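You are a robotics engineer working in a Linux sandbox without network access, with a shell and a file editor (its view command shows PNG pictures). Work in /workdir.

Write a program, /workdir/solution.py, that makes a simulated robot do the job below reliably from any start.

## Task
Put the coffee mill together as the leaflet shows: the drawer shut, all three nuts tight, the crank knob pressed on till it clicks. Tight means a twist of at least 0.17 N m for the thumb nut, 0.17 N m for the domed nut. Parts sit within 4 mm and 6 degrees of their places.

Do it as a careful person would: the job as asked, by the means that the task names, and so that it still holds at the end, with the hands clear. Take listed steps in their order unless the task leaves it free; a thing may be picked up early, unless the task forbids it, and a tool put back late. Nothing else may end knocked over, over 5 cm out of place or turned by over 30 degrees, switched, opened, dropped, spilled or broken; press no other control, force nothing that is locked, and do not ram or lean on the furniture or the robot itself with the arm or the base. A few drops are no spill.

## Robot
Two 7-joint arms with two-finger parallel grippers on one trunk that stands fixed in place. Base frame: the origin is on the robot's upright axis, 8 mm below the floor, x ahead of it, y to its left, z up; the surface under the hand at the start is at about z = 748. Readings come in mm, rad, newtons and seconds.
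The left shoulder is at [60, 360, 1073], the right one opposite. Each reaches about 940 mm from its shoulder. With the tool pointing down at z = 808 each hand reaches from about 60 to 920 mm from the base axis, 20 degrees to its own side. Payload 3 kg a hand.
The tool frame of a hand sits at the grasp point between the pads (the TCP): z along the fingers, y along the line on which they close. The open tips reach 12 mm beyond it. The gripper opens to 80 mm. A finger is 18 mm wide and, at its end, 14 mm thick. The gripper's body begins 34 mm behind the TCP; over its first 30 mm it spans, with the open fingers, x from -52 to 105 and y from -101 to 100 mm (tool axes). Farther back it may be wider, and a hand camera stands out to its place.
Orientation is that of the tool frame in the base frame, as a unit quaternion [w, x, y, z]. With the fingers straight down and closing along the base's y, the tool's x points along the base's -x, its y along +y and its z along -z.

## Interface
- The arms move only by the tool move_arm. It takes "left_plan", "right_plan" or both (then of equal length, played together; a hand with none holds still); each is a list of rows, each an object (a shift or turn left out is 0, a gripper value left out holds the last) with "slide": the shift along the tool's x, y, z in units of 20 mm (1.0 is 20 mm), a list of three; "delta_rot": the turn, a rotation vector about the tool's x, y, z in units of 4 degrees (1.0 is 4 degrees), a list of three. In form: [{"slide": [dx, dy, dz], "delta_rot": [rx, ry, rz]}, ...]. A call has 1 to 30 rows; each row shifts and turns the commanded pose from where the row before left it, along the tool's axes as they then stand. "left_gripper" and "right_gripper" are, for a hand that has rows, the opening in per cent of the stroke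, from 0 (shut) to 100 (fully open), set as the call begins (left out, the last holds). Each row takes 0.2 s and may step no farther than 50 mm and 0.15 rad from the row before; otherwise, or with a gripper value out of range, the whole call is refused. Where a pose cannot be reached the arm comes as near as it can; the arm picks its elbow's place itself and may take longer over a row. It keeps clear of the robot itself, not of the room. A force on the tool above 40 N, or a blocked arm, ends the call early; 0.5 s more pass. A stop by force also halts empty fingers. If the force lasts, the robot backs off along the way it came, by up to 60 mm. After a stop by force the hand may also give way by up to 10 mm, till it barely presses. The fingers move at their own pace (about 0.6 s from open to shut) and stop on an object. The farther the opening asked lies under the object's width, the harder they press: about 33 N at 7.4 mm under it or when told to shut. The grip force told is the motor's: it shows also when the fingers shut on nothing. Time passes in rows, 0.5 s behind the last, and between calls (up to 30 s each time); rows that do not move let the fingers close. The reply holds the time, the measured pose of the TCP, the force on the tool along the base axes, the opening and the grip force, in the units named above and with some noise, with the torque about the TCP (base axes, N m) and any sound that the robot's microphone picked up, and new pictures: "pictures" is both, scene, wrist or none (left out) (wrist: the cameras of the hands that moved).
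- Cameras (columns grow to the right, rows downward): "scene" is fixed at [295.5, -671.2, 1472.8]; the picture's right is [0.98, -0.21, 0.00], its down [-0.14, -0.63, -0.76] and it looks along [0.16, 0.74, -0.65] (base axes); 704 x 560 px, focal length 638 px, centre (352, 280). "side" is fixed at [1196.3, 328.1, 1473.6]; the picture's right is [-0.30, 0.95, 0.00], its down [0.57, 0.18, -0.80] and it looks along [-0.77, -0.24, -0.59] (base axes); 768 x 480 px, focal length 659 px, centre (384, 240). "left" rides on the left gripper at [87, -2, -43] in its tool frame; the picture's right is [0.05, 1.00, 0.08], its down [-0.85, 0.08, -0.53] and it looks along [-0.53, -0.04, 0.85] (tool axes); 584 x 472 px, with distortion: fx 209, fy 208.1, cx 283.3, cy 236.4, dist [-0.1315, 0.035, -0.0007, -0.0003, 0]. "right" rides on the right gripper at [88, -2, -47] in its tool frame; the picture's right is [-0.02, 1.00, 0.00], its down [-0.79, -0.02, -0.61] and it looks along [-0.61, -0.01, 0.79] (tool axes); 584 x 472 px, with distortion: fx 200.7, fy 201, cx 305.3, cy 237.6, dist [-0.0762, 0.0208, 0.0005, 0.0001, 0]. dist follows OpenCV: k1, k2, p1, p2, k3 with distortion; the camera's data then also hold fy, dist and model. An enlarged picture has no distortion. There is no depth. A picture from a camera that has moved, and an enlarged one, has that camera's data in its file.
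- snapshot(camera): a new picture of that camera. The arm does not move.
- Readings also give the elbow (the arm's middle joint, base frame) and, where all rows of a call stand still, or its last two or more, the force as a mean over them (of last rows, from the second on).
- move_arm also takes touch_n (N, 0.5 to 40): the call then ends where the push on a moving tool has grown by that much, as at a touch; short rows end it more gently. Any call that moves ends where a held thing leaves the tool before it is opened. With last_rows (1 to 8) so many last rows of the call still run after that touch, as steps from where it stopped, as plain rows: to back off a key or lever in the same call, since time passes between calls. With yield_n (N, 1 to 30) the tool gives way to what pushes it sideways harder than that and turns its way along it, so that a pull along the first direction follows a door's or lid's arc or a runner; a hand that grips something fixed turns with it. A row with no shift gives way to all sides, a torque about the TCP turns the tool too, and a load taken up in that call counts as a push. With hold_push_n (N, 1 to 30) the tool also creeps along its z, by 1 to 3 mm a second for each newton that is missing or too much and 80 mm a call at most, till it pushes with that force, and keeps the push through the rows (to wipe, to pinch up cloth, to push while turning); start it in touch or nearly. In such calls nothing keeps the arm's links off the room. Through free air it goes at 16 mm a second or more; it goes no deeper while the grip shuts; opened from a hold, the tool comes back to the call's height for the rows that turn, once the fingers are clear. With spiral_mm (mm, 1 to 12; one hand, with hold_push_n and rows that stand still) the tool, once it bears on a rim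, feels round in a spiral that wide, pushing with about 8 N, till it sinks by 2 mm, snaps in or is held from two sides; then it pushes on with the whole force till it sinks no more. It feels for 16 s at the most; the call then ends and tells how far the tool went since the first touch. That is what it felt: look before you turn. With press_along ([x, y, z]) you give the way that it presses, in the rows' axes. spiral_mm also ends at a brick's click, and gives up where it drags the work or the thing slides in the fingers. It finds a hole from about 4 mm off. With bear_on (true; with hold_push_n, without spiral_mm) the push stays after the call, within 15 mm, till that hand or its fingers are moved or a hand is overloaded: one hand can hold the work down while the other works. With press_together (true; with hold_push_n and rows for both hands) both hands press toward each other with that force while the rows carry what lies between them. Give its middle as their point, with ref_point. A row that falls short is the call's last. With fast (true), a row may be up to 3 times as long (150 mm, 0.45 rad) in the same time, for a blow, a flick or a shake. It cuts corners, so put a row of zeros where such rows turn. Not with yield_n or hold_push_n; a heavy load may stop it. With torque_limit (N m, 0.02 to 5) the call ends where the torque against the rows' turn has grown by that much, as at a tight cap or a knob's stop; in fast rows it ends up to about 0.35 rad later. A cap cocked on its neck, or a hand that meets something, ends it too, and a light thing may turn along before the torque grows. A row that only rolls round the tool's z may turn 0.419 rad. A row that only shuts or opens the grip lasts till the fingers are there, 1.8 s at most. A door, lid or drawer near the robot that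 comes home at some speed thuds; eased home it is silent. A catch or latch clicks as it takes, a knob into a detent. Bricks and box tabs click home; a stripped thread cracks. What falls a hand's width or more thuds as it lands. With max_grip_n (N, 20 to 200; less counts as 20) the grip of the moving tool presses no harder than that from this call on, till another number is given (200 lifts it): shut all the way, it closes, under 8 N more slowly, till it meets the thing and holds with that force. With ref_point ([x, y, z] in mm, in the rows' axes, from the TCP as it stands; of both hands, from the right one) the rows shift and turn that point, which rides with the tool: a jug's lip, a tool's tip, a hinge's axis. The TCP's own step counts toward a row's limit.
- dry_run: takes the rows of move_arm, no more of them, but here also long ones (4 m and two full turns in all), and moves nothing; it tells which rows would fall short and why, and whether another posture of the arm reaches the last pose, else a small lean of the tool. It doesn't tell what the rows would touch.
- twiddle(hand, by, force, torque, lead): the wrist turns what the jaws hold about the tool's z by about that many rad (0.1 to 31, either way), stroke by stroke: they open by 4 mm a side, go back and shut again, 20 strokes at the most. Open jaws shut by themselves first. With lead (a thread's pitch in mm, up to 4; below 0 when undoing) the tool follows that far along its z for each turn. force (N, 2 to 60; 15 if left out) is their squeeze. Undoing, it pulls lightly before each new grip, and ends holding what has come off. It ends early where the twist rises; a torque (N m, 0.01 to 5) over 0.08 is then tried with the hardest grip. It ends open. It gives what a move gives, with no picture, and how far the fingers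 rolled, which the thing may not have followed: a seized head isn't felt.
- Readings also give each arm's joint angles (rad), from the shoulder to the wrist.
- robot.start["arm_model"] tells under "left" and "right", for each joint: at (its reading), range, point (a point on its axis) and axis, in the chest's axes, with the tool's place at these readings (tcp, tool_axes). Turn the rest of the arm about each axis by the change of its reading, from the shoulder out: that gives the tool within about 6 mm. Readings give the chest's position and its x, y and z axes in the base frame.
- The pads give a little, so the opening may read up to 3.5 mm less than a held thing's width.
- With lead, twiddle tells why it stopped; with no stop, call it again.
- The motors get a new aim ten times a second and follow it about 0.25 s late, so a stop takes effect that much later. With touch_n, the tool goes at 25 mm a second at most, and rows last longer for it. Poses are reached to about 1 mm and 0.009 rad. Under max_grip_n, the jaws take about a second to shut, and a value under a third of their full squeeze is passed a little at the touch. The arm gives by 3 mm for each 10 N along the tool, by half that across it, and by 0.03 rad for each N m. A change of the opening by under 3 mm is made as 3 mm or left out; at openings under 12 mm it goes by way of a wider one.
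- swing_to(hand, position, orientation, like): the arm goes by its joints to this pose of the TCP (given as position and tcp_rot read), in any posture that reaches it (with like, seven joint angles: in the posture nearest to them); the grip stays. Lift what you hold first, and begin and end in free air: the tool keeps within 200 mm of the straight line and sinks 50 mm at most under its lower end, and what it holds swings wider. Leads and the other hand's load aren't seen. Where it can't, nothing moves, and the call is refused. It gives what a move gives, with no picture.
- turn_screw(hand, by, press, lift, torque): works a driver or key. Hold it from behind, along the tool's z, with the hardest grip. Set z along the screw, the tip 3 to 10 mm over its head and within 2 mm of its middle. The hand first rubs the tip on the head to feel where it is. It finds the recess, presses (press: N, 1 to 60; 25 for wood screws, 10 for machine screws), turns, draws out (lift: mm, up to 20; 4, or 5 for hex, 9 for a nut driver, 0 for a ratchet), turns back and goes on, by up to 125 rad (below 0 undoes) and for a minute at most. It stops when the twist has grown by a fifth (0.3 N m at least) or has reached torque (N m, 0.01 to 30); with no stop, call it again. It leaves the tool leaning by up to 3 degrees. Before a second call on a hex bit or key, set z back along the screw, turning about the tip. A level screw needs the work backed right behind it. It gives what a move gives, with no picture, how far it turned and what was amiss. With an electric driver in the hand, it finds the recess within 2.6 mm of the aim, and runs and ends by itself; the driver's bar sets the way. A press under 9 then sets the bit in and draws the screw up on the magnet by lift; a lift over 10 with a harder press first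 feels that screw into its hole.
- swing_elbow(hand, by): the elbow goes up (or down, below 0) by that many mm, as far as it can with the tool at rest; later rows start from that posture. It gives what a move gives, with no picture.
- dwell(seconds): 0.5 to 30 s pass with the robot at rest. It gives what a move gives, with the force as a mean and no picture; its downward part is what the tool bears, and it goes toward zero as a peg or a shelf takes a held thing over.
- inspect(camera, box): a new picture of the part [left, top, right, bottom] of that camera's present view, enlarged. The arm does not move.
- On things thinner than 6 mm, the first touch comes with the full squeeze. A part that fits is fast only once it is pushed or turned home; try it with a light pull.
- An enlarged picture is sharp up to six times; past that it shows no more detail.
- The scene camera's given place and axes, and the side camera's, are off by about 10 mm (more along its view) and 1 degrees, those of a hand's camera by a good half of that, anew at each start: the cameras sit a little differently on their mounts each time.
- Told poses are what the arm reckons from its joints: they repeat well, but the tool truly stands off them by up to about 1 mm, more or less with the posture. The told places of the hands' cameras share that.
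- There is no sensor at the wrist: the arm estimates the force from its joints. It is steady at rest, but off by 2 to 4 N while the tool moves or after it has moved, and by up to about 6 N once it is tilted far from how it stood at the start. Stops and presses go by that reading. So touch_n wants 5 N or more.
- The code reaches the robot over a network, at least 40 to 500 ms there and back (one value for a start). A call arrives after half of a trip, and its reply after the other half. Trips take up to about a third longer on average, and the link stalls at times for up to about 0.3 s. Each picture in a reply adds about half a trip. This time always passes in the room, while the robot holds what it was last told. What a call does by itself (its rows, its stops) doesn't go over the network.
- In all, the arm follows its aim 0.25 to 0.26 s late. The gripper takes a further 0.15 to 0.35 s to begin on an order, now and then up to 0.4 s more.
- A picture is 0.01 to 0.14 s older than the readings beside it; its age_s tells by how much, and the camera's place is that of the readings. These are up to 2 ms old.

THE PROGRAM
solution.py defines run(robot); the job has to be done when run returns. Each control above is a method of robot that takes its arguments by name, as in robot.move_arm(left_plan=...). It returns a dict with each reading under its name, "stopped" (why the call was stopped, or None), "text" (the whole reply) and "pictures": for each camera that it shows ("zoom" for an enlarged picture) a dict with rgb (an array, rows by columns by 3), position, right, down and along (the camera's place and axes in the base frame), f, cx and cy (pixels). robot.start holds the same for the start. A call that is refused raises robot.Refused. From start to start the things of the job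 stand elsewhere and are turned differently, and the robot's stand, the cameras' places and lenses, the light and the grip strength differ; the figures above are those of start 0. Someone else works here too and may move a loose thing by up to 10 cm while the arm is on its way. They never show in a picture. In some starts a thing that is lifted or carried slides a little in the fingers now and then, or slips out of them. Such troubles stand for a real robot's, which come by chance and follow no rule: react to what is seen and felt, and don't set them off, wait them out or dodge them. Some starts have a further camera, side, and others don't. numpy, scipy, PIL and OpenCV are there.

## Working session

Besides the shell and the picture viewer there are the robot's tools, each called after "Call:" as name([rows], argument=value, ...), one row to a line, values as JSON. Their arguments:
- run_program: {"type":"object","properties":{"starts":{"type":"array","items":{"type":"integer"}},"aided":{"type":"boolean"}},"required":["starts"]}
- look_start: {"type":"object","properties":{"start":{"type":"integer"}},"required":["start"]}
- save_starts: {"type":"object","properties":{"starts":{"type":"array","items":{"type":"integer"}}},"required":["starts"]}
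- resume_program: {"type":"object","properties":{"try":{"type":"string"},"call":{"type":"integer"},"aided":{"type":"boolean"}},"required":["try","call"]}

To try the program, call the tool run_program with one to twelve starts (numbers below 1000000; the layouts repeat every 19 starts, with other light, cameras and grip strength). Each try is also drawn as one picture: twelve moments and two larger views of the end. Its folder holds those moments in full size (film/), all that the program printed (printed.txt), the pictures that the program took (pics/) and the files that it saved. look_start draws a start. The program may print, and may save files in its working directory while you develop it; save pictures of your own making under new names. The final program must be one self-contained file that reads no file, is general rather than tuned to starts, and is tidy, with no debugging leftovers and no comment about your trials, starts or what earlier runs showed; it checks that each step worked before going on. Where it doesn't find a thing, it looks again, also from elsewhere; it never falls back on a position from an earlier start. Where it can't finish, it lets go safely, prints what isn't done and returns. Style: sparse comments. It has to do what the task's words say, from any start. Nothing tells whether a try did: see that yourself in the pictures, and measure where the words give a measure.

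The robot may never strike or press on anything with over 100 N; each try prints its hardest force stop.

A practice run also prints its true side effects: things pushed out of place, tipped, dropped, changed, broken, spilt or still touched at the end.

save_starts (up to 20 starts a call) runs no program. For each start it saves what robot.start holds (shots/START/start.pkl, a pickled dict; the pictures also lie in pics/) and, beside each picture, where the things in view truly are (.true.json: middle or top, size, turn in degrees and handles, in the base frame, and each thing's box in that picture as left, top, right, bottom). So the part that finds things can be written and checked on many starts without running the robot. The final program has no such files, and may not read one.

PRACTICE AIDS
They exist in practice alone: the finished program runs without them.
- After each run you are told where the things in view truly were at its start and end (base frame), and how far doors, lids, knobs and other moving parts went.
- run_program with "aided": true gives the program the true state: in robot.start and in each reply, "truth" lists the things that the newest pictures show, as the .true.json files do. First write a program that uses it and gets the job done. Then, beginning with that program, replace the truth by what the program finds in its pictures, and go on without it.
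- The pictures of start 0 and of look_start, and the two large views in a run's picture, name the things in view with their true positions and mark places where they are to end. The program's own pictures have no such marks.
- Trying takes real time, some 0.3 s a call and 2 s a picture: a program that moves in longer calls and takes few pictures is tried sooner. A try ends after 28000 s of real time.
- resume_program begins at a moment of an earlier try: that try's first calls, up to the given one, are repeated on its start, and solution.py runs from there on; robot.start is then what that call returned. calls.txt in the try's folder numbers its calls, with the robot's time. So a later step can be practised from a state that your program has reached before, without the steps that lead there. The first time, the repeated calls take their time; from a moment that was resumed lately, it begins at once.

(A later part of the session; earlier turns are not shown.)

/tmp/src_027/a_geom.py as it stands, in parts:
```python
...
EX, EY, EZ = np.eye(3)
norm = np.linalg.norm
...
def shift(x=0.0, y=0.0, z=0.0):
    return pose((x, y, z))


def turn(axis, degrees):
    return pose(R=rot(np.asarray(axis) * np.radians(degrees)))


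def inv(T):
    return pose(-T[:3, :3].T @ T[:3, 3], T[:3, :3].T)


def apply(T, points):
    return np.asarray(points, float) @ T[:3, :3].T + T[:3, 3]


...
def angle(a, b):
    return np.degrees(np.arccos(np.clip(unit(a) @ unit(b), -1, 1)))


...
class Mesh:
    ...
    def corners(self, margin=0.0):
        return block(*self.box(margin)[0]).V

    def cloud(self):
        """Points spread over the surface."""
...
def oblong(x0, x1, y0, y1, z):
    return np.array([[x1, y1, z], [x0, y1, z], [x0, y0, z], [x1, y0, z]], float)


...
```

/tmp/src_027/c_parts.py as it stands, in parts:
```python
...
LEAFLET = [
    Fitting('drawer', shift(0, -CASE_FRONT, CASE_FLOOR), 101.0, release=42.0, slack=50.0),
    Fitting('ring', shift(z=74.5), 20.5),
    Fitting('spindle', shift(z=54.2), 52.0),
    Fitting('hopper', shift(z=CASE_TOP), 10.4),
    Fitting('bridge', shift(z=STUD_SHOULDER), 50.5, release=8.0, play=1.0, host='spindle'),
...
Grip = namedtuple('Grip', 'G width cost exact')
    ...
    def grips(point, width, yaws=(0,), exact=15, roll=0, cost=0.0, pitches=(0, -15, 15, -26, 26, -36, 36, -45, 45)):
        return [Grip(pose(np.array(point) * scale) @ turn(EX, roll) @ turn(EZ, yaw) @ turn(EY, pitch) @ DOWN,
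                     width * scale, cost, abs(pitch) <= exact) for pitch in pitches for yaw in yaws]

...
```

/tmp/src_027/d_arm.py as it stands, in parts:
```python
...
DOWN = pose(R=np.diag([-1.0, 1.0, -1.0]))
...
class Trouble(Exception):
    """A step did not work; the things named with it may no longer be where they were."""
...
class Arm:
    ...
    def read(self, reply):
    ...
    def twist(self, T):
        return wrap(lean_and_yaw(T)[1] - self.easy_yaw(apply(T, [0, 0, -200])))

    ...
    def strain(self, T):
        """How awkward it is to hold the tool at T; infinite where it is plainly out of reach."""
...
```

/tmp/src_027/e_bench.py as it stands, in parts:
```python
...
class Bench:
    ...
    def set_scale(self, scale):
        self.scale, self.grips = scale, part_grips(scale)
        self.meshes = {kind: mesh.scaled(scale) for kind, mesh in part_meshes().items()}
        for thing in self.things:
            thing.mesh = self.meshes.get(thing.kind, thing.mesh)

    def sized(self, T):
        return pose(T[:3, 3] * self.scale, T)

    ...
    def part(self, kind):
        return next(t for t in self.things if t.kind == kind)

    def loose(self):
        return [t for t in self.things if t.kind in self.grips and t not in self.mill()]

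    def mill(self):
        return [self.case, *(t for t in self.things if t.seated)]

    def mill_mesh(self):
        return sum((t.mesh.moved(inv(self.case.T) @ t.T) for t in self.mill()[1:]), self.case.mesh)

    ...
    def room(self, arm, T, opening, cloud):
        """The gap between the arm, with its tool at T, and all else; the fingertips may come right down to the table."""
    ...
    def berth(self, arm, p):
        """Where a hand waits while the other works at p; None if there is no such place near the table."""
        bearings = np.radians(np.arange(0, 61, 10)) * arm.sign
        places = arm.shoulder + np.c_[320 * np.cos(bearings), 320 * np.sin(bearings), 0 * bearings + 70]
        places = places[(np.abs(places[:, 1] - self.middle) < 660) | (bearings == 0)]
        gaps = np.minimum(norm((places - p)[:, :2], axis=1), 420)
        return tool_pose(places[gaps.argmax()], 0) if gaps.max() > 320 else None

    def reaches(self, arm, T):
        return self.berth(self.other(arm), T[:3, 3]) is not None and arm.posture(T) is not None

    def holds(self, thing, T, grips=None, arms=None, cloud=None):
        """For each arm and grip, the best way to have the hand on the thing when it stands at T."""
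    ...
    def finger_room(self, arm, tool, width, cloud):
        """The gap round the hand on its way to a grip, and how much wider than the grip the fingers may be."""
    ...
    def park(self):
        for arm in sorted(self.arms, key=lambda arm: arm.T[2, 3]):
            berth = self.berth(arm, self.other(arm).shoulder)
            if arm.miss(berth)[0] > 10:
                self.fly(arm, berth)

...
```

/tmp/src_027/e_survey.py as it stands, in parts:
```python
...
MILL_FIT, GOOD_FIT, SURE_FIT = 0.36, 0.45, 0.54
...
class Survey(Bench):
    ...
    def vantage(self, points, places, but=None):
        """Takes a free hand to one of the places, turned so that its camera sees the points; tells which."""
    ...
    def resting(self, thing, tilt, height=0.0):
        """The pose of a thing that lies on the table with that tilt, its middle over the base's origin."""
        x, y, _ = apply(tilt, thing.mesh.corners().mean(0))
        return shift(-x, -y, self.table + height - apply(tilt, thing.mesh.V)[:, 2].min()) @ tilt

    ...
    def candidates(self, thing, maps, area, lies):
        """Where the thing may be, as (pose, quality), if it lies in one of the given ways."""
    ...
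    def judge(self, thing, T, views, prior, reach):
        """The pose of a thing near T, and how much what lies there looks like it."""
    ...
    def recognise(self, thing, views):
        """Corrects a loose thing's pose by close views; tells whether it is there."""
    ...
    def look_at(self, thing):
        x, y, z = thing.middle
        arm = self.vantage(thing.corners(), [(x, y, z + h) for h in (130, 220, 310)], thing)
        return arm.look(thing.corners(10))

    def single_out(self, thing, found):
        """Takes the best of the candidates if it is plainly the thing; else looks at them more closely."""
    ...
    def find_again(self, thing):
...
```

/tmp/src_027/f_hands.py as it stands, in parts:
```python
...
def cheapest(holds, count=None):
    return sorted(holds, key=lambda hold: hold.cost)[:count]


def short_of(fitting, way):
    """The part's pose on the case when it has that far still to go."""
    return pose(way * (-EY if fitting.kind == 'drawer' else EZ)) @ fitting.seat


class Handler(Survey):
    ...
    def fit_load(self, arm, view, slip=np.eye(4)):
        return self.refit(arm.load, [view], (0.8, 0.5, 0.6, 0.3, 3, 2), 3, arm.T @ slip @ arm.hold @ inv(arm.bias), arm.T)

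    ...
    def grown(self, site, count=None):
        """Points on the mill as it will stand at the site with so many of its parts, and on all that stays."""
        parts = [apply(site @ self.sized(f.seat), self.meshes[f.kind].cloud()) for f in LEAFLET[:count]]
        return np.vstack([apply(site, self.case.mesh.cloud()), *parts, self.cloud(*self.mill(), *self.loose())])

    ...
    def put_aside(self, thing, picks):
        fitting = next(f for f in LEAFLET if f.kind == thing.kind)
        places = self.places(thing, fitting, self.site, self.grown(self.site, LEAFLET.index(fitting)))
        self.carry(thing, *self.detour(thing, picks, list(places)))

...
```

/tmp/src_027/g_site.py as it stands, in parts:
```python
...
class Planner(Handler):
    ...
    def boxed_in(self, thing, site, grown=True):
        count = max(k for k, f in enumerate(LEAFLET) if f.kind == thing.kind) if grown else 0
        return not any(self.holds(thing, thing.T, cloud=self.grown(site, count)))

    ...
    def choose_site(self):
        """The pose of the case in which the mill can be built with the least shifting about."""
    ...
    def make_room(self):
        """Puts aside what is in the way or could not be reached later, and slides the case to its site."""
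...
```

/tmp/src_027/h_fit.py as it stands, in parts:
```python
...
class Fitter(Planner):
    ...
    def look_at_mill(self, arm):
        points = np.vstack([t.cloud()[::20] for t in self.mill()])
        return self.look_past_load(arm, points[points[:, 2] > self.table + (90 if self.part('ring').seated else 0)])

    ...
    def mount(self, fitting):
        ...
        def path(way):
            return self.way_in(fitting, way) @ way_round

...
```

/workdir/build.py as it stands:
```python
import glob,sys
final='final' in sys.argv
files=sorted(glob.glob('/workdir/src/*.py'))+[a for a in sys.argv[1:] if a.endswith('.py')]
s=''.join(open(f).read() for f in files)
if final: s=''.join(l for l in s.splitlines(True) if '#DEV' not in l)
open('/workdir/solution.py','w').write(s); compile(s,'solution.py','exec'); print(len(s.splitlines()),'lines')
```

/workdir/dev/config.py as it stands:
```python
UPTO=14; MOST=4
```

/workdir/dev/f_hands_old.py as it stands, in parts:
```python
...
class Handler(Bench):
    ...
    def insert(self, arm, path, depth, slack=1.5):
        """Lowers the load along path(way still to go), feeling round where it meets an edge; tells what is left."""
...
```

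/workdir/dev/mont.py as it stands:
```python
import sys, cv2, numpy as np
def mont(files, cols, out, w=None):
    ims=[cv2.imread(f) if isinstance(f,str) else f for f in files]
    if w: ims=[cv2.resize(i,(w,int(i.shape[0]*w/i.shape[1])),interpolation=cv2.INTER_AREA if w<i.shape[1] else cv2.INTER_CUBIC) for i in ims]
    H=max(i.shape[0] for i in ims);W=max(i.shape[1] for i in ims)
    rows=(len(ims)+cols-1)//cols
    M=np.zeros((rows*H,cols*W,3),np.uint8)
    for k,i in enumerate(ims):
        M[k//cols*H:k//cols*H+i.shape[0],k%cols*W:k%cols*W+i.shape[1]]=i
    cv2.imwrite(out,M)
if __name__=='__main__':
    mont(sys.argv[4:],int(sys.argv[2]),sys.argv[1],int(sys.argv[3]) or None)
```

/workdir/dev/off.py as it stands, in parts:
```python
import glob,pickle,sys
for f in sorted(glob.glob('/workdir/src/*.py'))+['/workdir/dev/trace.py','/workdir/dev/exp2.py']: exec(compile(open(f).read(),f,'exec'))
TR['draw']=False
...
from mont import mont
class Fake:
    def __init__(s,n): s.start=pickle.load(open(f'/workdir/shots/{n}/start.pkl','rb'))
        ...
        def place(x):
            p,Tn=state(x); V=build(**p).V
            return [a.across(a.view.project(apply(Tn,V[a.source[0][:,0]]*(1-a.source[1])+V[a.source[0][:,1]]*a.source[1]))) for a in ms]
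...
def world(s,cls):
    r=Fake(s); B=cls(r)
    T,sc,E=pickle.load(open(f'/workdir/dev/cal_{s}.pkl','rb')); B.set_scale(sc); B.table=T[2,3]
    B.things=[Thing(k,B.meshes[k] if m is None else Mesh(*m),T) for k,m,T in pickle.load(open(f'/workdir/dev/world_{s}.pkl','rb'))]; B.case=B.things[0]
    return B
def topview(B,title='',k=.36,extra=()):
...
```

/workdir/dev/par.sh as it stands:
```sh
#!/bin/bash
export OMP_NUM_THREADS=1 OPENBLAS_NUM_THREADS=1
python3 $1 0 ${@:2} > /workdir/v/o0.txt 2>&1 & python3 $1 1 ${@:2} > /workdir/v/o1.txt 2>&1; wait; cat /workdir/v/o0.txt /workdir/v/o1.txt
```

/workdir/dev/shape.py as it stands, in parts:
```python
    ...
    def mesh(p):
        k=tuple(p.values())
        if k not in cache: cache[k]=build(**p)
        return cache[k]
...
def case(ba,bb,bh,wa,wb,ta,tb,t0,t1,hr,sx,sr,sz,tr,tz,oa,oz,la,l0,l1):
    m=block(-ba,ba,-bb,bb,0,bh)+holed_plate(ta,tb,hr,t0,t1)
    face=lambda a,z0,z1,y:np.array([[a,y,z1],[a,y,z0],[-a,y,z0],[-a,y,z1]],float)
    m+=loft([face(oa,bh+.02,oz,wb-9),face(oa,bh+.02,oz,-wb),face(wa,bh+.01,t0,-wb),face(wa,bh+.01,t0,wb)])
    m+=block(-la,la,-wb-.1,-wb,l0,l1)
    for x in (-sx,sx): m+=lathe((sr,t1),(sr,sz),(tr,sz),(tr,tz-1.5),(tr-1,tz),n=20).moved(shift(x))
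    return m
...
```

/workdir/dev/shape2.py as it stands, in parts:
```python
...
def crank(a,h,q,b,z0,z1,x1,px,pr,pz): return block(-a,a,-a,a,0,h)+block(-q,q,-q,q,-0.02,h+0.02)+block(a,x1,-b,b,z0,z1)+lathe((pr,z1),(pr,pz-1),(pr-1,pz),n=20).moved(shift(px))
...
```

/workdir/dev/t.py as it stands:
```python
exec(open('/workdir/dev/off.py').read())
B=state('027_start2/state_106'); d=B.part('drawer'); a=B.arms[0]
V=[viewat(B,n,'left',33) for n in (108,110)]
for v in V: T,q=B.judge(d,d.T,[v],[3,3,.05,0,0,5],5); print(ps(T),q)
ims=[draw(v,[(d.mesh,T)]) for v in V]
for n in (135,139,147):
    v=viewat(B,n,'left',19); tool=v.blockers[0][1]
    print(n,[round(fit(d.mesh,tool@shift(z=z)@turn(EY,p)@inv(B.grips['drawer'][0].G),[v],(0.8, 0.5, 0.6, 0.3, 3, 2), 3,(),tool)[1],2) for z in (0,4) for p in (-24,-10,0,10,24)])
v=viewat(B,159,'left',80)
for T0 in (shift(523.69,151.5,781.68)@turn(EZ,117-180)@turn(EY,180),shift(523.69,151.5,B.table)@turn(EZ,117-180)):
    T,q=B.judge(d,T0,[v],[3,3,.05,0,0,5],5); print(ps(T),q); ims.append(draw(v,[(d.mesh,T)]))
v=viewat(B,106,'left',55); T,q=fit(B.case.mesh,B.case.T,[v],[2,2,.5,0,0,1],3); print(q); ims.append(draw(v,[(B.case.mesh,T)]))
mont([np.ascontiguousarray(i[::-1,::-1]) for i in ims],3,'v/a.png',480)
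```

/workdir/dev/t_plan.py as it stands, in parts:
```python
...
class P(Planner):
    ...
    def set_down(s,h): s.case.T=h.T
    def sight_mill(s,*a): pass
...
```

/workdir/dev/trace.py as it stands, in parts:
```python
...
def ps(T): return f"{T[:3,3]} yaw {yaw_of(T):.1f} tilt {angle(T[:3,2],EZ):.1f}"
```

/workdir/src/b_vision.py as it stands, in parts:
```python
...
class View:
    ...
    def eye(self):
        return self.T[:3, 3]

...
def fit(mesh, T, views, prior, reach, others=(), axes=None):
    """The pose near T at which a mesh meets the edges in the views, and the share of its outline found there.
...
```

View /workdir/v/a.png

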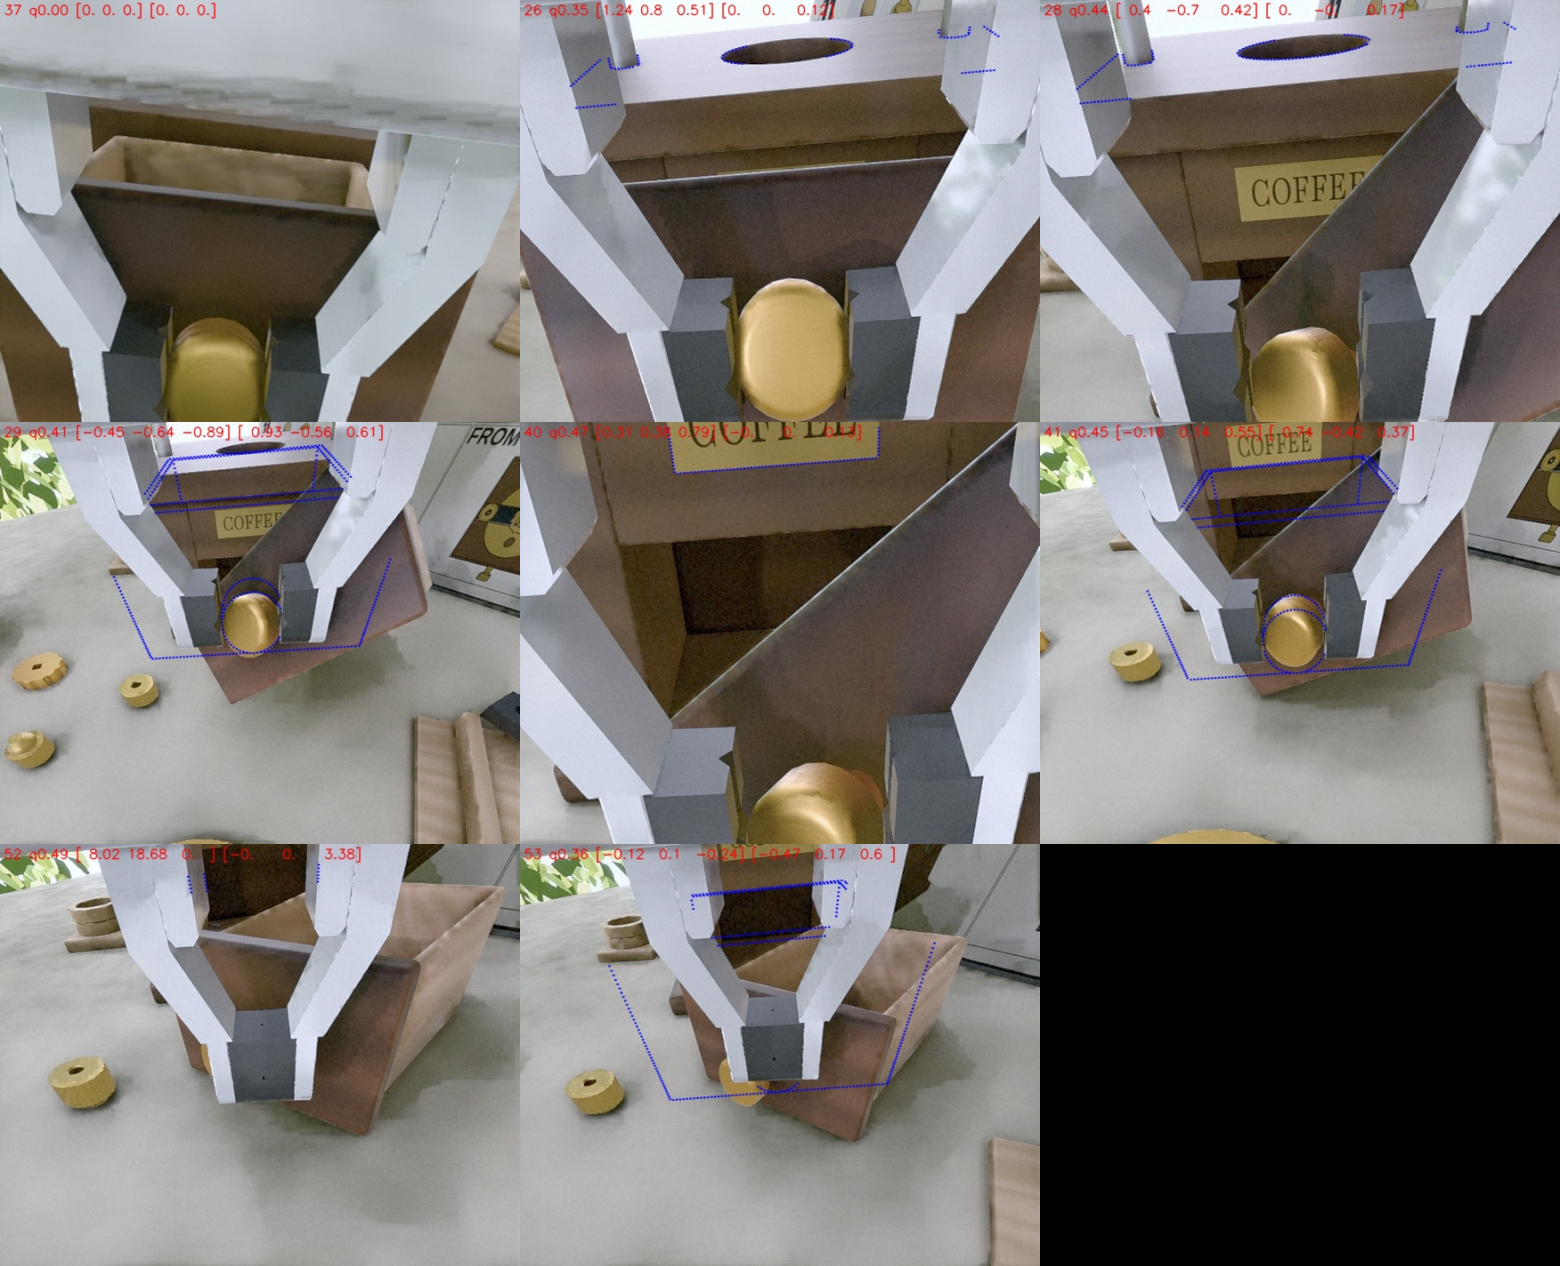

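```bash
cd /workdir && sed -i 's/^class Fake:/class Fake:\n    Refused=KeyError/' dev/off.py && rm v/a.png && python3 dev/t.py
```

```text
[414.   660.63 733.79] yaw 137.7 tilt 0.0 0.5357814749363281
[413.51 660.73 733.79] yaw 136.8 tilt 0.0 0.5905886875329508
135 [np.float64(0.18), np.float64(0.25), np.float64(0.29), np.float64(0.25), np.float64(0.21), np.float64(0.23), np.float64(0.28), np.float64(0.37), np.float64(0.23), np.float64(0.2)]
139 [np.float64(0.28), np.float64(0.29), np.float64(0.28), np.float64(0.24), np.float64(0.26), np.float64(0.25), np.float64(0.26), np.float64(0.25), np.float64(0.26), np.float64(0.24)]
147 [np.float64(0.16), np.float64(0.18), np.float64(0.19), np.float64(0.24), np.float64(0.18), np.float64(0.17), np.float64(0.22), np.float64(0.23), np.float64(0.18), np.float64(0.17)]
[523.76 151.62 781.68] yaw 116.7 tilt 180.0 0.4636775061034012
[524.67 151.04 733.88] yaw -64.2 tilt 0.0 0.5472872650248897
0.7085279343374384
```

View /workdir/v/a.png

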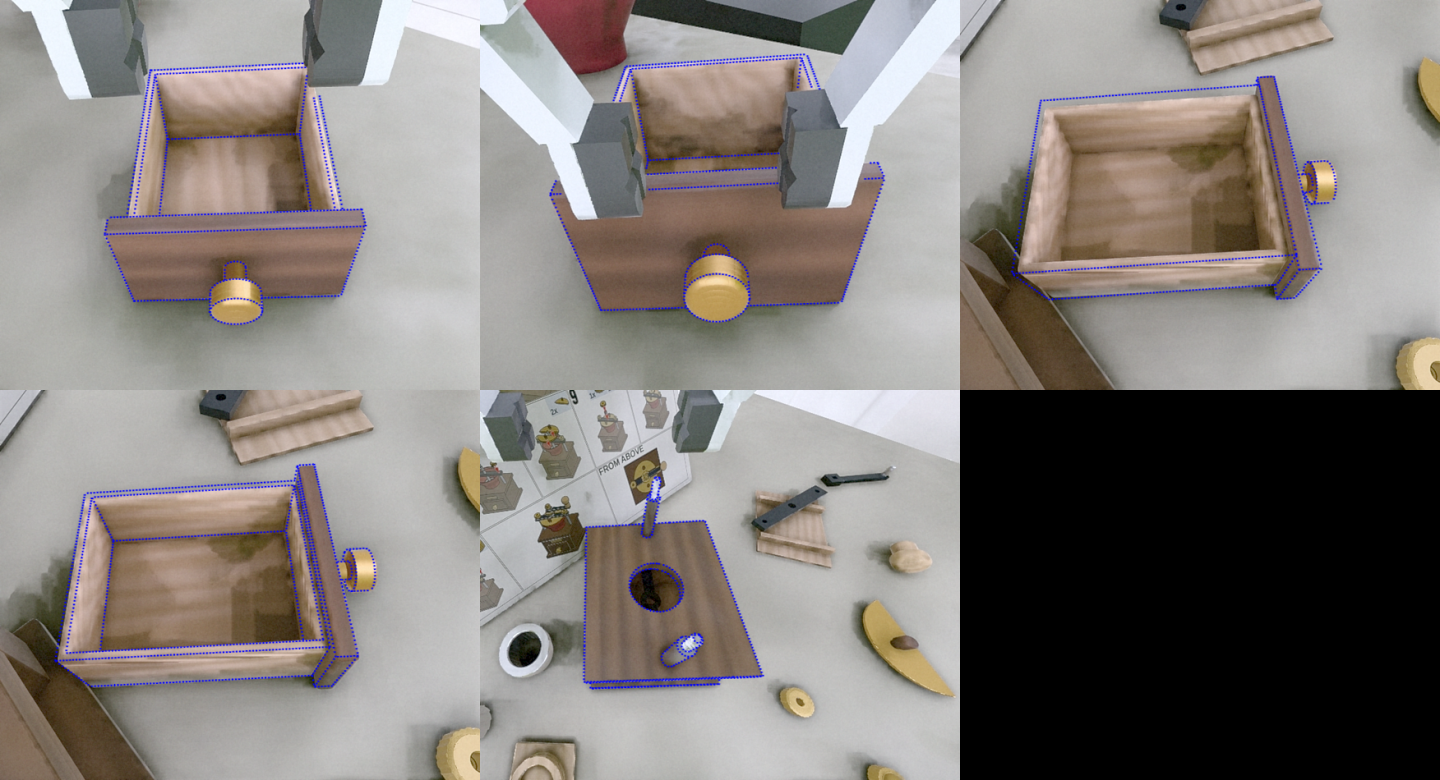

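```bash
cd /workdir && cat > dev/ed.py <<'E'
import glob
def sub(a,b,n=1):
    hits=[(f,open(f).read()) for f in sorted(glob.glob('/workdir/src/*.py'))+['/workdir/dev/exp2.py','/workdir/dev/trace.py']]
    c=sum(s.count(a) for _,s in hits)
    assert c==n,(c,a)
    for f,s in hits:
        if a in s: open(f,'w').write(s.replace(a,b))
E
cat > /tmp/e.py <<'E'
import sys; sys.path.insert(0,'/workdir/dev')
from ed import sub
sub("0.36, 0.45, 0.54","0.34, 0.42, 0.5")
sub("if quality < 0.66:","if quality < 0.6:")
sub("if quality < 0.5 or rival > 0:","if quality < GOOD_FIT or rival > 0:")
sub("f[1] > 0.36 and","f[1] > 0.3 and")
sub("[leaflet] if quality > 0.3 else","[leaflet] if quality > 0.25 else")
sub("""            if sure or thing.kind not in self.grips or self.recognise(thing, [self.look_at(thing)]):
                return True
""","""            if sure or thing.kind not in self.grips:
                return True
            views = [self.look_at(thing)]
            alike = [P for P, _ in found if norm(apply(P - T, thing.mesh.corners().mean(0))) < 25]
            thing.T = best_fit(self.judge(thing, P, views, LEVEL, 5) for P in alike)[0]
            if self.recognise(thing, views):
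                return True
""")
sub("""        level, propped = [3, 3, 0.05, 0, 0, 5], [3, 3, 4, 5, 5, 5]
        T, quality = self.judge(thing, thing.T, views, level, 5)""","""        T, quality = self.judge(thing, thing.T, views, LEVEL, 5)""")
sub("""            best = max((self.judge(thing, start, views, prior, 4) for start, prior in
                        ((reverse, level), (thing.T, propped), (shift(z=4) @ thing.T, propped))), key=lambda f: f[1])""",
"""            best = best_fit(self.judge(thing, start, views, prior, 4) for start, prior in
                            ((reverse, LEVEL), (thing.T, PROPPED), (shift(z=4) @ thing.T, PROPPED)))""")
sub("T, views, level, 3)[1]","T, views, LEVEL, 3)[1]")
sub("WORKSPACE = (","LEVEL, PROPPED = [3, 3, 0.05, 0, 0, 5], [3, 3, 4, 5, 5, 5]\nWORKSPACE = (")
sub("""class EdgeMap:""","""def best_fit(fits):
    return max(fits, key=lambda f: f[1])


class EdgeMap:""")
sub("max(fits, key=lambda f: f[1])[0]","best_fit(fits)[0]",2)
sub("thing.T, quality = max(fits, key=lambda f: f[1])","thing.T, quality = best_fit(fits)")
sub("max((self.fit_load(arm, view, slip) for slip in slips), key=lambda f: f[1])","best_fit(self.fit_load(arm, view, slip) for slip in slips)")
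sub("max((fit(crank.mesh, T, [view], prior, 5, [self.part('domed nut').solid]) for T in starts), key=lambda f: f[1])","best_fit(fit(crank.mesh, T, [view], prior, 5, [self.part('domed nut').solid]) for T in starts)")
sub("""        if not found or found[0][1] < 0.6:
            found = sorted(found + self.candidates(thing, maps, area, unusual), key=lambda f: -f[1])
        return self.single_out(thing, found)""","""        found += [(T, quality - 0.04) for T, quality in self.candidates(thing, maps, area, unusual)]
        return self.single_out(thing, sorted(found, key=lambda f: -f[1]))""")
# drawer
sub("101.0, release=42.0, slack=50.0","101.0, release=58.0, slack=76.0")
sub("""grips((0, -23.5, 27.2), 18, (90,), 0) + grips((0, -23.5, 27.2), 18, (-90,), never)
        + [g for x in (-38.5, 38.5) for g in grips((x, 40, 38), 2.7, (90, -90), never, cost=1.0)],""",
"""[g for x in (-38.55, 38.55) for g in grips((x, 18, 42), 2.7, (90,), pitches=(-15,))
                   + grips((x, 40, 38), 2.7, (90, -90), never)] + grips((0, 99.2, 38), 3.6, both, never, cost=2.0),""")
sub("((56, 40), (56, 0), (0, 0))","((80, 30), (72, 0), (0, 0))")
sub("""        by_knob = self.grips['drawer'][0]
        bringers = [hold.arm for hold in self.holds(self.part('drawer'), self.part('drawer').T, [by_knob])]
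        at_drawer, sites = self.sized(short_of(LEAFLET[0], 110)) @ by_knob.G, []
""","""        direct = [hold for hold in self.picks(self.part('drawer')) if hold.grip.exact]
        entry, sites = self.sized(short_of(LEAFLET[0], 110)), []
""")
sub("all(arm.strain(site @ at_drawer) == np.inf for arm in bringers)","all(hold.arm.strain(site @ entry @ hold.grip.G) == np.inf for hold in direct)")
sub("oblong(-11, 11, w + 17, w + 42, -36), oblong(-11, 11, w + 19, w + 39, -24)","oblong(-11, 11, w + 9, w + 42, -36), oblong(-11, 11, w + 10, w + 39, -24)")
sub("""    def sight_mill(self, views, reach=2.0):""","""    def sight_mill(self, views, reach=2.0, moves=(np.eye(4),)):""")
sub("""        T, quality = fit(self.mill_mesh(), self.case.T, views, [reach, reach, 0.5, 0, 0, reach / 2], reach)
""","""        mesh, prior = self.mill_mesh(), [reach, reach, 0.5, 0, 0, reach / 2]
        T, quality = best_fit(fit(mesh, self.case.T @ move, views, prior, reach) for move in moves)
""")
sub("self.sight_mill([self.look_at_mill(arm)], 12)","self.sight_mill([self.look_at_mill(arm)], 3, [shift(y=y) for y in (0, 5, 10)])")
# slid in the fingers
sub("""        thing.T = T @ arm.bias
        arm.hold = inv(arm.T) @ thing.T
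""","""        thing.T = T @ arm.bias
        arm.hold = inv(arm.T) @ thing.T
        if angle(arm.hold[:3, 2], inv(arm.grip.G)[:3, 2]) > 9:
            arm.grip = Grip(inv(arm.hold), arm.grip.width, 0.0, False)
            raise Trouble(f'the {thing.kind} has turned in the fingers')
""")
# tipped parts
sub("""        'spindle': grips((0, 0, 123), 6.4, exact=26),""","""        'spindle': grips((0, 0, 123), 6.4, exact=26) + grips((-6.5, 0, 96), 9.2, exact=51, pitches=(-51,))
        + [g for x in (-1, 1) for g in grips((4 * x, 0, 58), 9.0, exact=never, pitches=(96 * x, 76 * x))],""")
sub("""LOOK_ALIKE = {""","""# where a part that lies on a wrong side can be pinched: how far up its axis, and how wide it is there
WAISTS = {'ring': (26.6, 53.0), 'hopper': (7.0, 60.6), 'thumb nut': (7.5, 23.0), 'sleeve': (6.3, 16.6),
          'setting ring': (3.7, 37.3), 'domed nut': (7.7, 21.4), 'knob': (9.0, 20.5)}
LOOK_ALIKE = {""")
sub("""def part_grips(scale):""","""def pinches(kind, scale):
    z, width = np.array(WAISTS[kind]) * scale
    return [Grip(shift(z=z) @ turn(EY, pitch) @ DOWN @ shift(x, 0, -7.5), width, 0.0, False)
            for pitch in range(-165, 166, 5) for x in (-3.5, 3.5)]


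def part_grips(scale):""")
sub("""    def turns(self):""","""    def tipped(self):
        return self.kind in WAISTS and angle(self.T[:3, 2], EZ) > (130 if self.kind == 'knob' else 40)

    def turns(self):""")
sub("for grip in self.grips[thing.kind] if grips is None else grips:","for grip in grips or (pinches(thing.kind, self.scale) if thing.tipped() else self.grips[thing.kind]):")
sub("""        self.set_down(place)

""","""        self.set_down(place)
        if all(abs(angle(place.T[:3, 2], EZ) - angle(lie[:3, 2], EZ)) > 2 for lie in self.lies(thing)[0]):
            self.find_again(thing)

""")
sub("if thing.kind in ('knob', 'holder'):","if thing.kind in ('knob', 'holder') or thing.kind == 'spindle' and self.ground is not None:")
sub("""        later = np.vstack([self.cloud(thing, *self.mill()), self.grown(self.site)])
""","""        if thing.tipped():
            return self.overturn(thing, picks)
        later = np.vstack([self.cloud(thing, *self.mill()), self.grown(self.site)])
""")
sub("""        lie = self.lies(thing)[0][-1 if thing.kind == 'knob' else 0]
        yaws = range(0, 360 if thing.kind == 'knob' else 360 // len(thing.turns()), 30)
""","""        lying = thing.kind in ('knob', 'spindle') and all(angle(-h.grip.G[:3, 2], EZ) > 38 for h in picks)
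        lie, yaws = self.lies(thing)[0][lying], range(0, 360 if lying else 360 // len(thing.turns()), 30)
""")
sub("""    def detour(self, thing, picks, places):""","""    def overturn(self, thing, picks):
        \"\"\"A way to turn a tipped thing as far toward upright as a hand can, for it to fall on from there.\"\"\"
        spots = {arm: self.spots(thing, self.cloud(thing), [arm])[:2] for arm in self.arms}
        ways = [(max(angle(-pick.grip.G[:3, 2], EZ) - lean, 0), pick) for pick in picks for lean in (15, 25, 35, 45, 50)]
        for tilt, pick in sorted(ways, key=lambda way: way[0] + way[1].cost):
            lies = [shift(*spot) @ turn(EZ, yaw) @ self.resting(thing, turn(EY, tilt))
                    for spot in spots[pick.arm] for yaw in range(0, 360, 45)]
            places = cheapest(hold for T in lies for hold in self.holds(thing, T, [pick.grip], [pick.arm]))
            if places:
                return pick, places[0]
        raise Trouble(f'found no way to turn the {thing.kind} over')

    def detour(self, thing, picks, places):""")
sub("""        picks, tree = self.picks(thing), cKDTree""","""        self.unload(thing)
        picks, tree = self.picks(thing), cKDTree""")
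sub("""    def uncover(self, thing):""","""    def unload(self, but=None):
        for arm in self.arms:
            if arm.load and arm.load is not but:
                self.put_aside(arm.load, self.picks(arm.load))

    def uncover(self, thing):""")
sub("""        for arm in self.arms:
            if arm.load:
                self.put_aside(arm.load, self.picks(arm.load))
        self.park()""","""        self.unload()
        self.park()""")
sub("""        for _ in range(3):
            picks, places = self.uncover""","""        for _ in range(6):
            picks, places = self.uncover""")
# site
sub("self.case = self.site = self.ground = None\n        self.set_scale(1.0)\n","""self.case = self.goal = self.ground = None
        self.roomy = False
        self.set_scale(1.0)

    @property
    def site(self):
        return self.case.T if self.goal is None else self.goal
""")
sub("self.site = site = self.choose_site()","self.goal = site = self.choose_site()")
sub("""        if hold:
            arm = hold.arm
""","""        if hold:
            arm = hold.arm
            self.unload()
""")
sub("        self.site = self.case.T\n","        self.goal, self.roomy = None, True\n")
sub("""        x, y, _ = thing.middle
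        arm = self.vantage(oblong""","""        self.roomy, (x, y, _) = False, thing.middle
        arm = self.vantage(oblong""")
sub("""    def mount(self, fitting):
""","""    def mount(self, fitting):
        if fitting.kind == 'drawer' and not self.roomy:
            self.make_room()
""")
sub("site=B.site,","roomy=B.roomy,")
sub("B.site=S['site'];","B.roomy=S.get('roomy',True);")
E
python3 /tmp/e.py && python3 build.py dev/trace.py dev/exp2.py && time dev/par.sh dev/t_plan.py | grep -v ^site | cut -c1-250
```

```text
2211 lines
0 [craR1>1] | [draL1>1] draR3>4 rinL1>2 spiL1>1 hopR8>9 briR1>1 thuL3>3 thuR1>1 lidL2>2 lidR1>2 sleL1>2 [setL7>6] setL1>1 craR1>2 domR1>1 knoR6>6 team 4.3 left 242 9 16
2 [knoR8>6] casL1 | [draL1>1] draR3>4 rinL1>2 spiL1>1 hopL8>9 briL2>1 thuL1>1 thuL1>1 [lidR1>1] lidL1>2 lidL1>4 sleL1>2 [setR1>1] setL1>1 craL2>2 domL1>1 knoR6>7 team 4.5 left 246 9 16
4 [sleL1>1] casL1 | draR3>6 rinL1>2 spiL1>1 hopL8>9 briL1>1 thuL1>1 thuL3>3 [lidR1>1] lidL1>1 lidL1>2 sleL1>2 [setL3>3] setL1>1 craL5>2 [domL4>4] domL1>1 knoL6>6 team 4.6 left 245 9 14
6 FAIL found no room to build the mill in -1799074150 1799074156
8 casR4 | draR3>3 rinL1>2 spiR1>1 hopL8>9 briR1>1 thuR3>3 thuR1>1 lidR1>1 [lidR8>5] lidR1>2 sleR1>2 setR3>1 craR1>2 domR1>1 knoR6>6 team 4.3 left 236 7 13
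10 | draR4>6 rinL4>4 spiL1>1 hopL9>9 briL1>1 thuL4>1 thuL1>1 lidL3>1 lidL2>5 sleL8>4 [setR7>6] setL1>1 craL3>2 domL4>3 knoL6>6 team 5.2 left 231 8 11
12 [hopL8>8] | [draL1>1] draR3>4 rinL1>2 spiL1>1 hopL8>9 briL1>1 thuL1>1 thuR2>3 lidL1>1 lidL1>3 sleR4>4 setR1>1 craL1>2 domL1>1 [knoL1>1] knoR6>6 team 4.3 left 243 9 16
14 [craR1>2] casR3 | draR10>3 rinL1>2 spiR1>1 hopR8>9 briR1>2 thuL1>1 thuR1>1 lidL3>4 [lidR7>4] lidR2>3 sleR5>4 setL1>1 craL1>2 domR1>1 [knoR1>1] knoR6>6 team 4.4 left 237 8 13
16 [spiL1>1] [knoR12>11] [domR1>1] casL1 | draL3>3 rinL1>2 spiL1>1 hopL8>9 briR1>2 thuR3>3 thuL1>1 lidL1>1 lidR1>1 sleL2>2 setR3>1 craR1>5 domR1>1 knoR7>6 team 4.9 left 254 21 14
18 [lidL1>1] [setR3>1] | draR3>4 rinL1>2 spiL4>3 hopL9>9 briR1>1 thuR1>1 thuL1>1 lidR1>2 lidR1>2 sleL1>2 setR1>1 [craR4>4] craR1>2 domR1>1 [knoL2>1] knoR6>6 team 4.3 right 126 10 13
1 [hopL9>9] | draL3>3 rinL2>2 spiL1>1 hopL9>9 briR1>1 thuR1>1 thuL1>1 lidR1>3 lidL1>2 sleL7>4 setL1>1 [craR7>6] craR1>2 domR1>1 knoR6>6 team 4.4 left 236 10 13
3 casL1 | [draL1>1] draR3>3 rinL4>4 spiL1>1 hopL8>9 briL1>1 thuL2>1 thuL1>1 lidL1>2 lidR2>3 sleL2>2 [setR6>3] setL1>1 [craR1>2] craL1>2 domL1>1 knoR6>6 team 4.4 left 253 7 16
5 casR1 | draR3>4 rinL1>2 spiL1>1 hopL8>9 briR1>2 thuL1>1 thuR1>1 lidR3>3 lidR1>2 sleL1>2 setL1>1 [craL5>3] craL1>2 domR1>1 [knoR7>5] knoL8>6 team 4.3 left 238 7 14
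7 casL1 | draL5>3 rinL1>2 spiL1>1 hopL8>9 briR1>2 thuR1>1 thuL2>1 lidR1>2 lidR1>1 sleL1>2 setR1>1 [craL4>2] craL1>2 domL8>3 knoR6>6 team 4.4 left 231 9 15
9 casL1 | draR4>3 rinL1>2 spiL1>1 hopL8>9 briR1>1 thuR1>1 thuL1>1 lidR3>1 lidL2>1 sleL3>4 setR1>1 [craR4>5] craL1>2 domR1>1 knoR6>6 team 4.4 left 228 7 14
11 | draL3>5 rinL2>2 spiL1>1 hopL8>9 briR1>2 thuL7>3 thuL1>1 lidR1>2 lidR1>3 sleL1>2 setR2>1 [craR10>8] craR1>2 domR1>1 [knoL1>1] knoR6>6 team 4.4 left 237 7 15
13 casL5 | draL3>3 rinL4>4 spiL1>1 hopL9>9 briL4>1 thuL4>3 [thuR1>1] thuL1>1 [lidR1>1] lidL1>1 [lidR4>3] lidL1>2 sleL1>2 setL1>1 craL1>2 domL1>1 knoR6>9 team 4.9 left 245 7 16
15 casL1 | [draR4>3] draR3>4 rinL1>2 spiL1>1 hopL9>9 briR1>1 thuR6>3 thuR1>3 lidL1>2 lidR1>2 [sleL7>6] sleL1>2 setL1>1 craR1>2 domR1>1 knoR6>6 team 4.3 left 245 8 16
17 casR1 | [draL3>1] draR3>5 rinL1>2 spiL1>1 hopL8>9 briR1>1 thuR1>1 thuL1>1 lidL1>3 lidR1>3 sleL1>2 setR1>1 [craL6>7] craL7>2 domR1>1 knoR7>6 team 4.6 left 240 6 14
25 [sleR1>1] casL2 | draR4>4 rinL1>2 spiL1>1 hopL8>9 briR1>2 thuR5>4 thuL1>1 lidR1>2 lidR2>3 sleR1>2 [craL4>4] setL5>1 craL1>2 domR6>3 knoL6>6 team 4.4 left 232 7 13
real	3m43.334s
user	7m22.388s
sys	0m0.409s
```

```bash
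cd /workdir && cat > dev/t.py <<'E'
exec(open('/workdir/dev/off.py').read())
B=world(6,Planner); B.ground=cv2.convexHull(np.float32(B.cloud()[:,:2]))
print([(t.kind,t.middle) for t in B.loose() if B.boxed_in(t,B.case.T,False)])
d=B.part('drawer'); print(ps(d.T))
for g in B.grips['drawer']:
    T=d.T@g.G; print(g.G[:3,3],[(round(a.strain(T),1),round(a.twist(T)),round(B.room(a,T,10,B.grown(B.case.T,0)),1),B.reaches(a,T)) for a in B.arms])
cv2.imwrite('v/a.png',topview(B,k=.5))
E
python3 dev/t.py
```

```text
[('domed nut', array([828.44, -36.62, 741.69]))]
[368.32 275.59 732.15] yaw -70.5 tilt 0.0
[-40.26  18.8   43.86] [(inf, 77, 30.0, False), (np.float64(2.8), -94, 30.0, True)]
[-40.26  41.77  39.68] [(np.float64(0.7), 70, 30.0, True), (np.float64(2.0), -90, 30.0, True)]
[-40.26  41.77  39.68] [(np.float64(1.9), -110, 30.0, True), (np.float64(2.0), 90, 30.0, True)]
[-40.26  41.77  39.68] [(np.float64(3.6), 74, 30.0, False), (np.float64(3.0), -92, 30.0, True)]
[-40.26  41.77  39.68] [(np.float64(3.6), -113, 30.0, True), (inf, 93, 30.0, False)]
[-40.26  41.77  39.68] [(np.float64(2.1), 67, 30.0, True), (inf, -87, 30.0, False)]
[-40.26  41.77  39.68] [(np.float64(4.5), -106, 30.0, False), (np.float64(2.9), 88, 30.0, True)]
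[-40.26  41.77  39.68] [(inf, 78, np.float64(25.9), False), (np.float64(4.2), -95, np.float64(25.9), True)]
[-40.26  41.77  39.68] [(np.float64(5.0), -115, np.float64(25.9), True), (inf, 95, np.float64(25.9), False)]
[-40.26  41.77  39.68] [(np.float64(3.4), 65, 30.0, True), (inf, -85, 30.0, False)]
[-40.26  41.77  39.68] [(inf, -102, 30.0, False), (np.float64(4.0), 85, 30.0, True)]
[-40.26  41.77  39.68] [(inf, 82, np.float64(6.0), False), (np.float64(5.5), -96, np.float64(6.0), True)]
[-40.26  41.77  39.68] [(np.float64(6.3), -116, np.float64(6.0), True), (inf, 96, np.float64(6.0), False)]
[-40.26  41.77  39.68] [(np.float64(4.7), 64, 30.0, True), (inf, -84, 30.0, False)]
[-40.26  41.77  39.68] [(inf, -98, 30.0, False), (np.float64(5.1), 84, 30.0, True)]
[-40.26  41.77  39.68] [(inf, 86, np.float64(-11.0), False), (np.float64(6.6), -98, np.float64(-11.0), False)]
[-40.26  41.77  39.68] [(np.float64(7.5), -117, np.float64(-11.0), True), (inf, 97, np.float64(-11.0), False)]
[-40.26  41.77  39.68] [(np.float64(5.8), 63, np.float64(27.9), True), (inf, -83, np.float64(27.9), False)]
[-40.26  41.77  39.68] [(inf, -94, np.float64(6.8), True), (np.float64(6.2), 82, np.float64(15.4), True)]
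[40.26 18.8  43.86] [(np.float64(3.1), 89, 30.0, False), (np.float64(2.5), -89, 30.0, True)]
[40.26 41.77 39.68] [(np.float64(0.5), 81, 30.0, True), (np.float64(0.7), -85, 30.0, True)]
[40.26 41.77 39.68] [(np.float64(1.0), -99, 30.0, True), (np.float64(1.0), 95, 30.0, True)]
[40.26 41.77 39.68] [(np.float64(2.7), 86, 30.0, False), (np.float64(2.5), -88, 30.0, True)]
[40.26 41.77 39.68] [(np.float64(3.0), -103, 30.0, True), (np.float64(3.7), 98, 30.0, True)]
[40.26 41.77 39.68] [(np.float64(2.2), 77, 30.0, True), (np.float64(3.2), -82, 30.0, True)]
[40.26 41.77 39.68] [(np.float64(2.9), -94, 30.0, True), (np.float64(2.6), 92, 30.0, True)]
[40.26 41.77 39.68] [(np.float64(4.4), 91, np.float64(25.9), False), (np.float64(3.9), -90, np.float64(25.9), True)]
[40.26 41.77 39.68] [(np.float64(4.5), -105, np.float64(25.9), True), (np.float64(7.1), 99, np.float64(25.9), True)]
[40.26 41.77 39.68] [(np.float64(3.6), 75, 30.0, True), (np.float64(6.5), -81, 30.0, True)]
[40.26 41.77 39.68] [(np.float64(4.3), -89, 30.0, True), (np.float64(3.9), 90, 30.0, True)]
[40.26 41.77 39.68] [(np.float64(5.8), 95, np.float64(6.0), False), (np.float64(5.2), -92, np.float64(6.0), False)]
[40.26 41.77 39.68] [(np.float64(5.8), -107, np.float64(6.0), True), (inf, 100, np.float64(6.0), False)]
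[40.26 41.77 39.68] [(np.float64(4.8), 73, 30.0, True), (inf, -80, 30.0, False)]
[40.26 41.77 39.68] [(np.float64(5.5), -85, 30.0, True), (np.float64(5.1), 88, 30.0, True)]
[40.26 41.77 39.68] [(inf, 99, np.float64(-11.0), False), (np.float64(6.4), -93, np.float64(-11.0), False)]
[40.26 41.77 39.68] [(np.float64(7.0), -108, np.float64(-11.0), True), (inf, 101, np.float64(-11.0), False)]
[40.26 41.77 39.68] [(np.float64(5.9), 72, np.float64(27.9), True), (inf, -79, np.float64(27.9), False)]
[40.26 41.77 39.68] [(inf, -81, np.float64(16.6), True), (np.float64(6.2), 87, np.float64(11.5), True)]
[  0.   103.59  39.68] [(np.float64(0.0), -18, 30.0, True), (inf, -174, 30.0, False)]
[  0.   103.59  39.68] [(inf, 162, 30.0, False), (np.float64(2.6), 6, 30.0, True)]
[  0.   103.59  39.68] [(np.float64(1.9), -25, 30.0, True), (inf, -177, 30.0, False)]
[  0.   103.59  39.68] [(inf, 168, 30.0, False), (np.float64(2.8), 9, 30.0, True)]
[  0.   103.59  39.68] [(np.float64(1.9), -12, 30.0, True), (inf, -171, 30.0, False)]
[  0.   103.59  39.68] [(inf, 155, 30.0, True), (inf, 3, 30.0, False)]
[  0.   103.59  39.68] [(np.float64(3.3), -30, np.float64(25.9), True), (inf, -179, np.float64(25.9), False)]
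[  0.   103.59  39.68] [(inf, 171, np.float64(25.9), False), (np.float64(3.8), 11, np.float64(25.9), True)]
[  0.   103.59  39.68] [(np.float64(3.3), -9, 30.0, True), (inf, -169, 30.0, True)]
[  0.   103.59  39.68] [(inf, 150, 30.0, True), (inf, 1, 30.0, False)]
[  0.   103.59  39.68] [(np.float64(4.6), -35, np.float64(6.0), True), (inf, 180, np.float64(6.0), False)]
[  0.   103.59  39.68] [(inf, 174, np.float64(6.0), False), (np.float64(4.8), 13, np.float64(6.0), True)]
[  0.   103.59  39.68] [(np.float64(4.5), -6, 30.0, True), (inf, -167, 30.0, True)]
[  0.   103.59  39.68] [(inf, 145, 30.0, True), (inf, 0, 30.0, False)]
[  0.   103.59  39.68] [(np.float64(5.7), -39, np.float64(-11.0), True), (inf, 179, np.float64(-11.0), False)]
[  0.   103.59  39.68] [(inf, 177, np.float64(-11.0), False), (np.float64(5.9), 15, np.float64(-11.0), True)]
[  0.   103.59  39.68] [(np.float64(5.6), -3, np.float64(27.9), True), (inf, -165, np.float64(21.7), True)]
[  0.   103.59  39.68] [(inf, 141, np.float64(27.9), True), (inf, -1, np.float64(27.9), False)]
```

View /workdir/v/a.png

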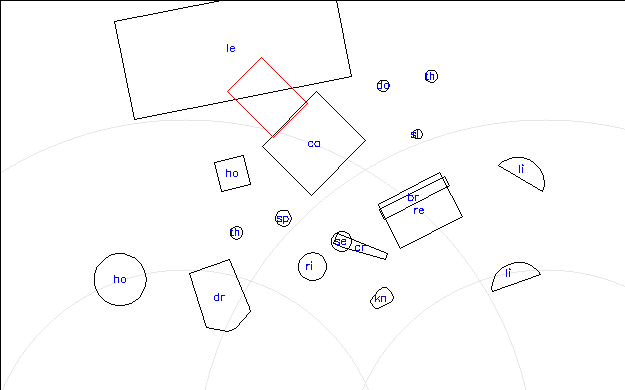

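```bash
cd /workdir && cat > dev/t.py <<'E'
exec(open('/workdir/dev/off.py').read())
B=world(6,Planner); B.ground=cv2.convexHull(np.float32(B.cloud()[:,:2]))
d=B.part('domed nut'); print(ps(d.T), d.tipped(), len(B.picks(d)))
E
python3 dev/t.py; ls -la dev/world_6.pkl
```

```text
[828.44 -36.62 732.01] yaw 0.3 tilt 0.0 False 0
-rw-r--r-- 1 agent agent 3966 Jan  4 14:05 dev/world_6.pkl
```

```bash
cd /workdir && cat >> dev/t.py <<'E'
a=B.arms[1]; cl=B.cloud(d)
for g in B.grips['domed nut']:
    print([(round(a.strain(T),1),round(float(B.finger_room(a,T,g.width,cl)[0]),1),B.reaches(a,T),B.reaches(a,shift(z=110)@T)) for T in [d.T@S@g.G for S in d.turns()] if a.strain(T)<np.inf and B.finger_room(a,T,g.width,cl)[0]>2][:4])
print(a.shoulder,B.berth(B.arms[0],d.middle))
E
python3 dev/t.py | sed 's/np.float64//g'; diff /tmp/src_027/e_bench.py src/e_bench.py | head -30;
```

```text
[828.44 -36.62 732.01] yaw 0.3 tilt 0.0 False 0
[]
[]
[]
[]
[]
[]
[]
[]
[]
[  60.1 -360.  1073. ] [[  -1.     0.     0.   380.1]
 [   0.     1.     0.   360. ]
 [   0.     0.    -1.  1143. ]
 [   0.     0.     0.     1. ]]
27a28,30
>     def tipped(self):
>         return self.kind in WAISTS and angle(self.T[:3, 2], EZ) > (130 if self.kind == 'knob' else 40)
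> 
61c64,65
<         self.case = self.site = self.ground = None
---
>         self.case = self.goal = self.ground = None
>         self.roomy = False
63a68,71
>     @property
>     def site(self):
>         return self.case.T if self.goal is None else self.goal
> 
127c135
<         for grip in self.grips[thing.kind] if grips is None else grips:
---
>         for grip in grips or (pinches(thing.kind, self.scale) if thing.tipped() else self.grips[thing.kind]):
```

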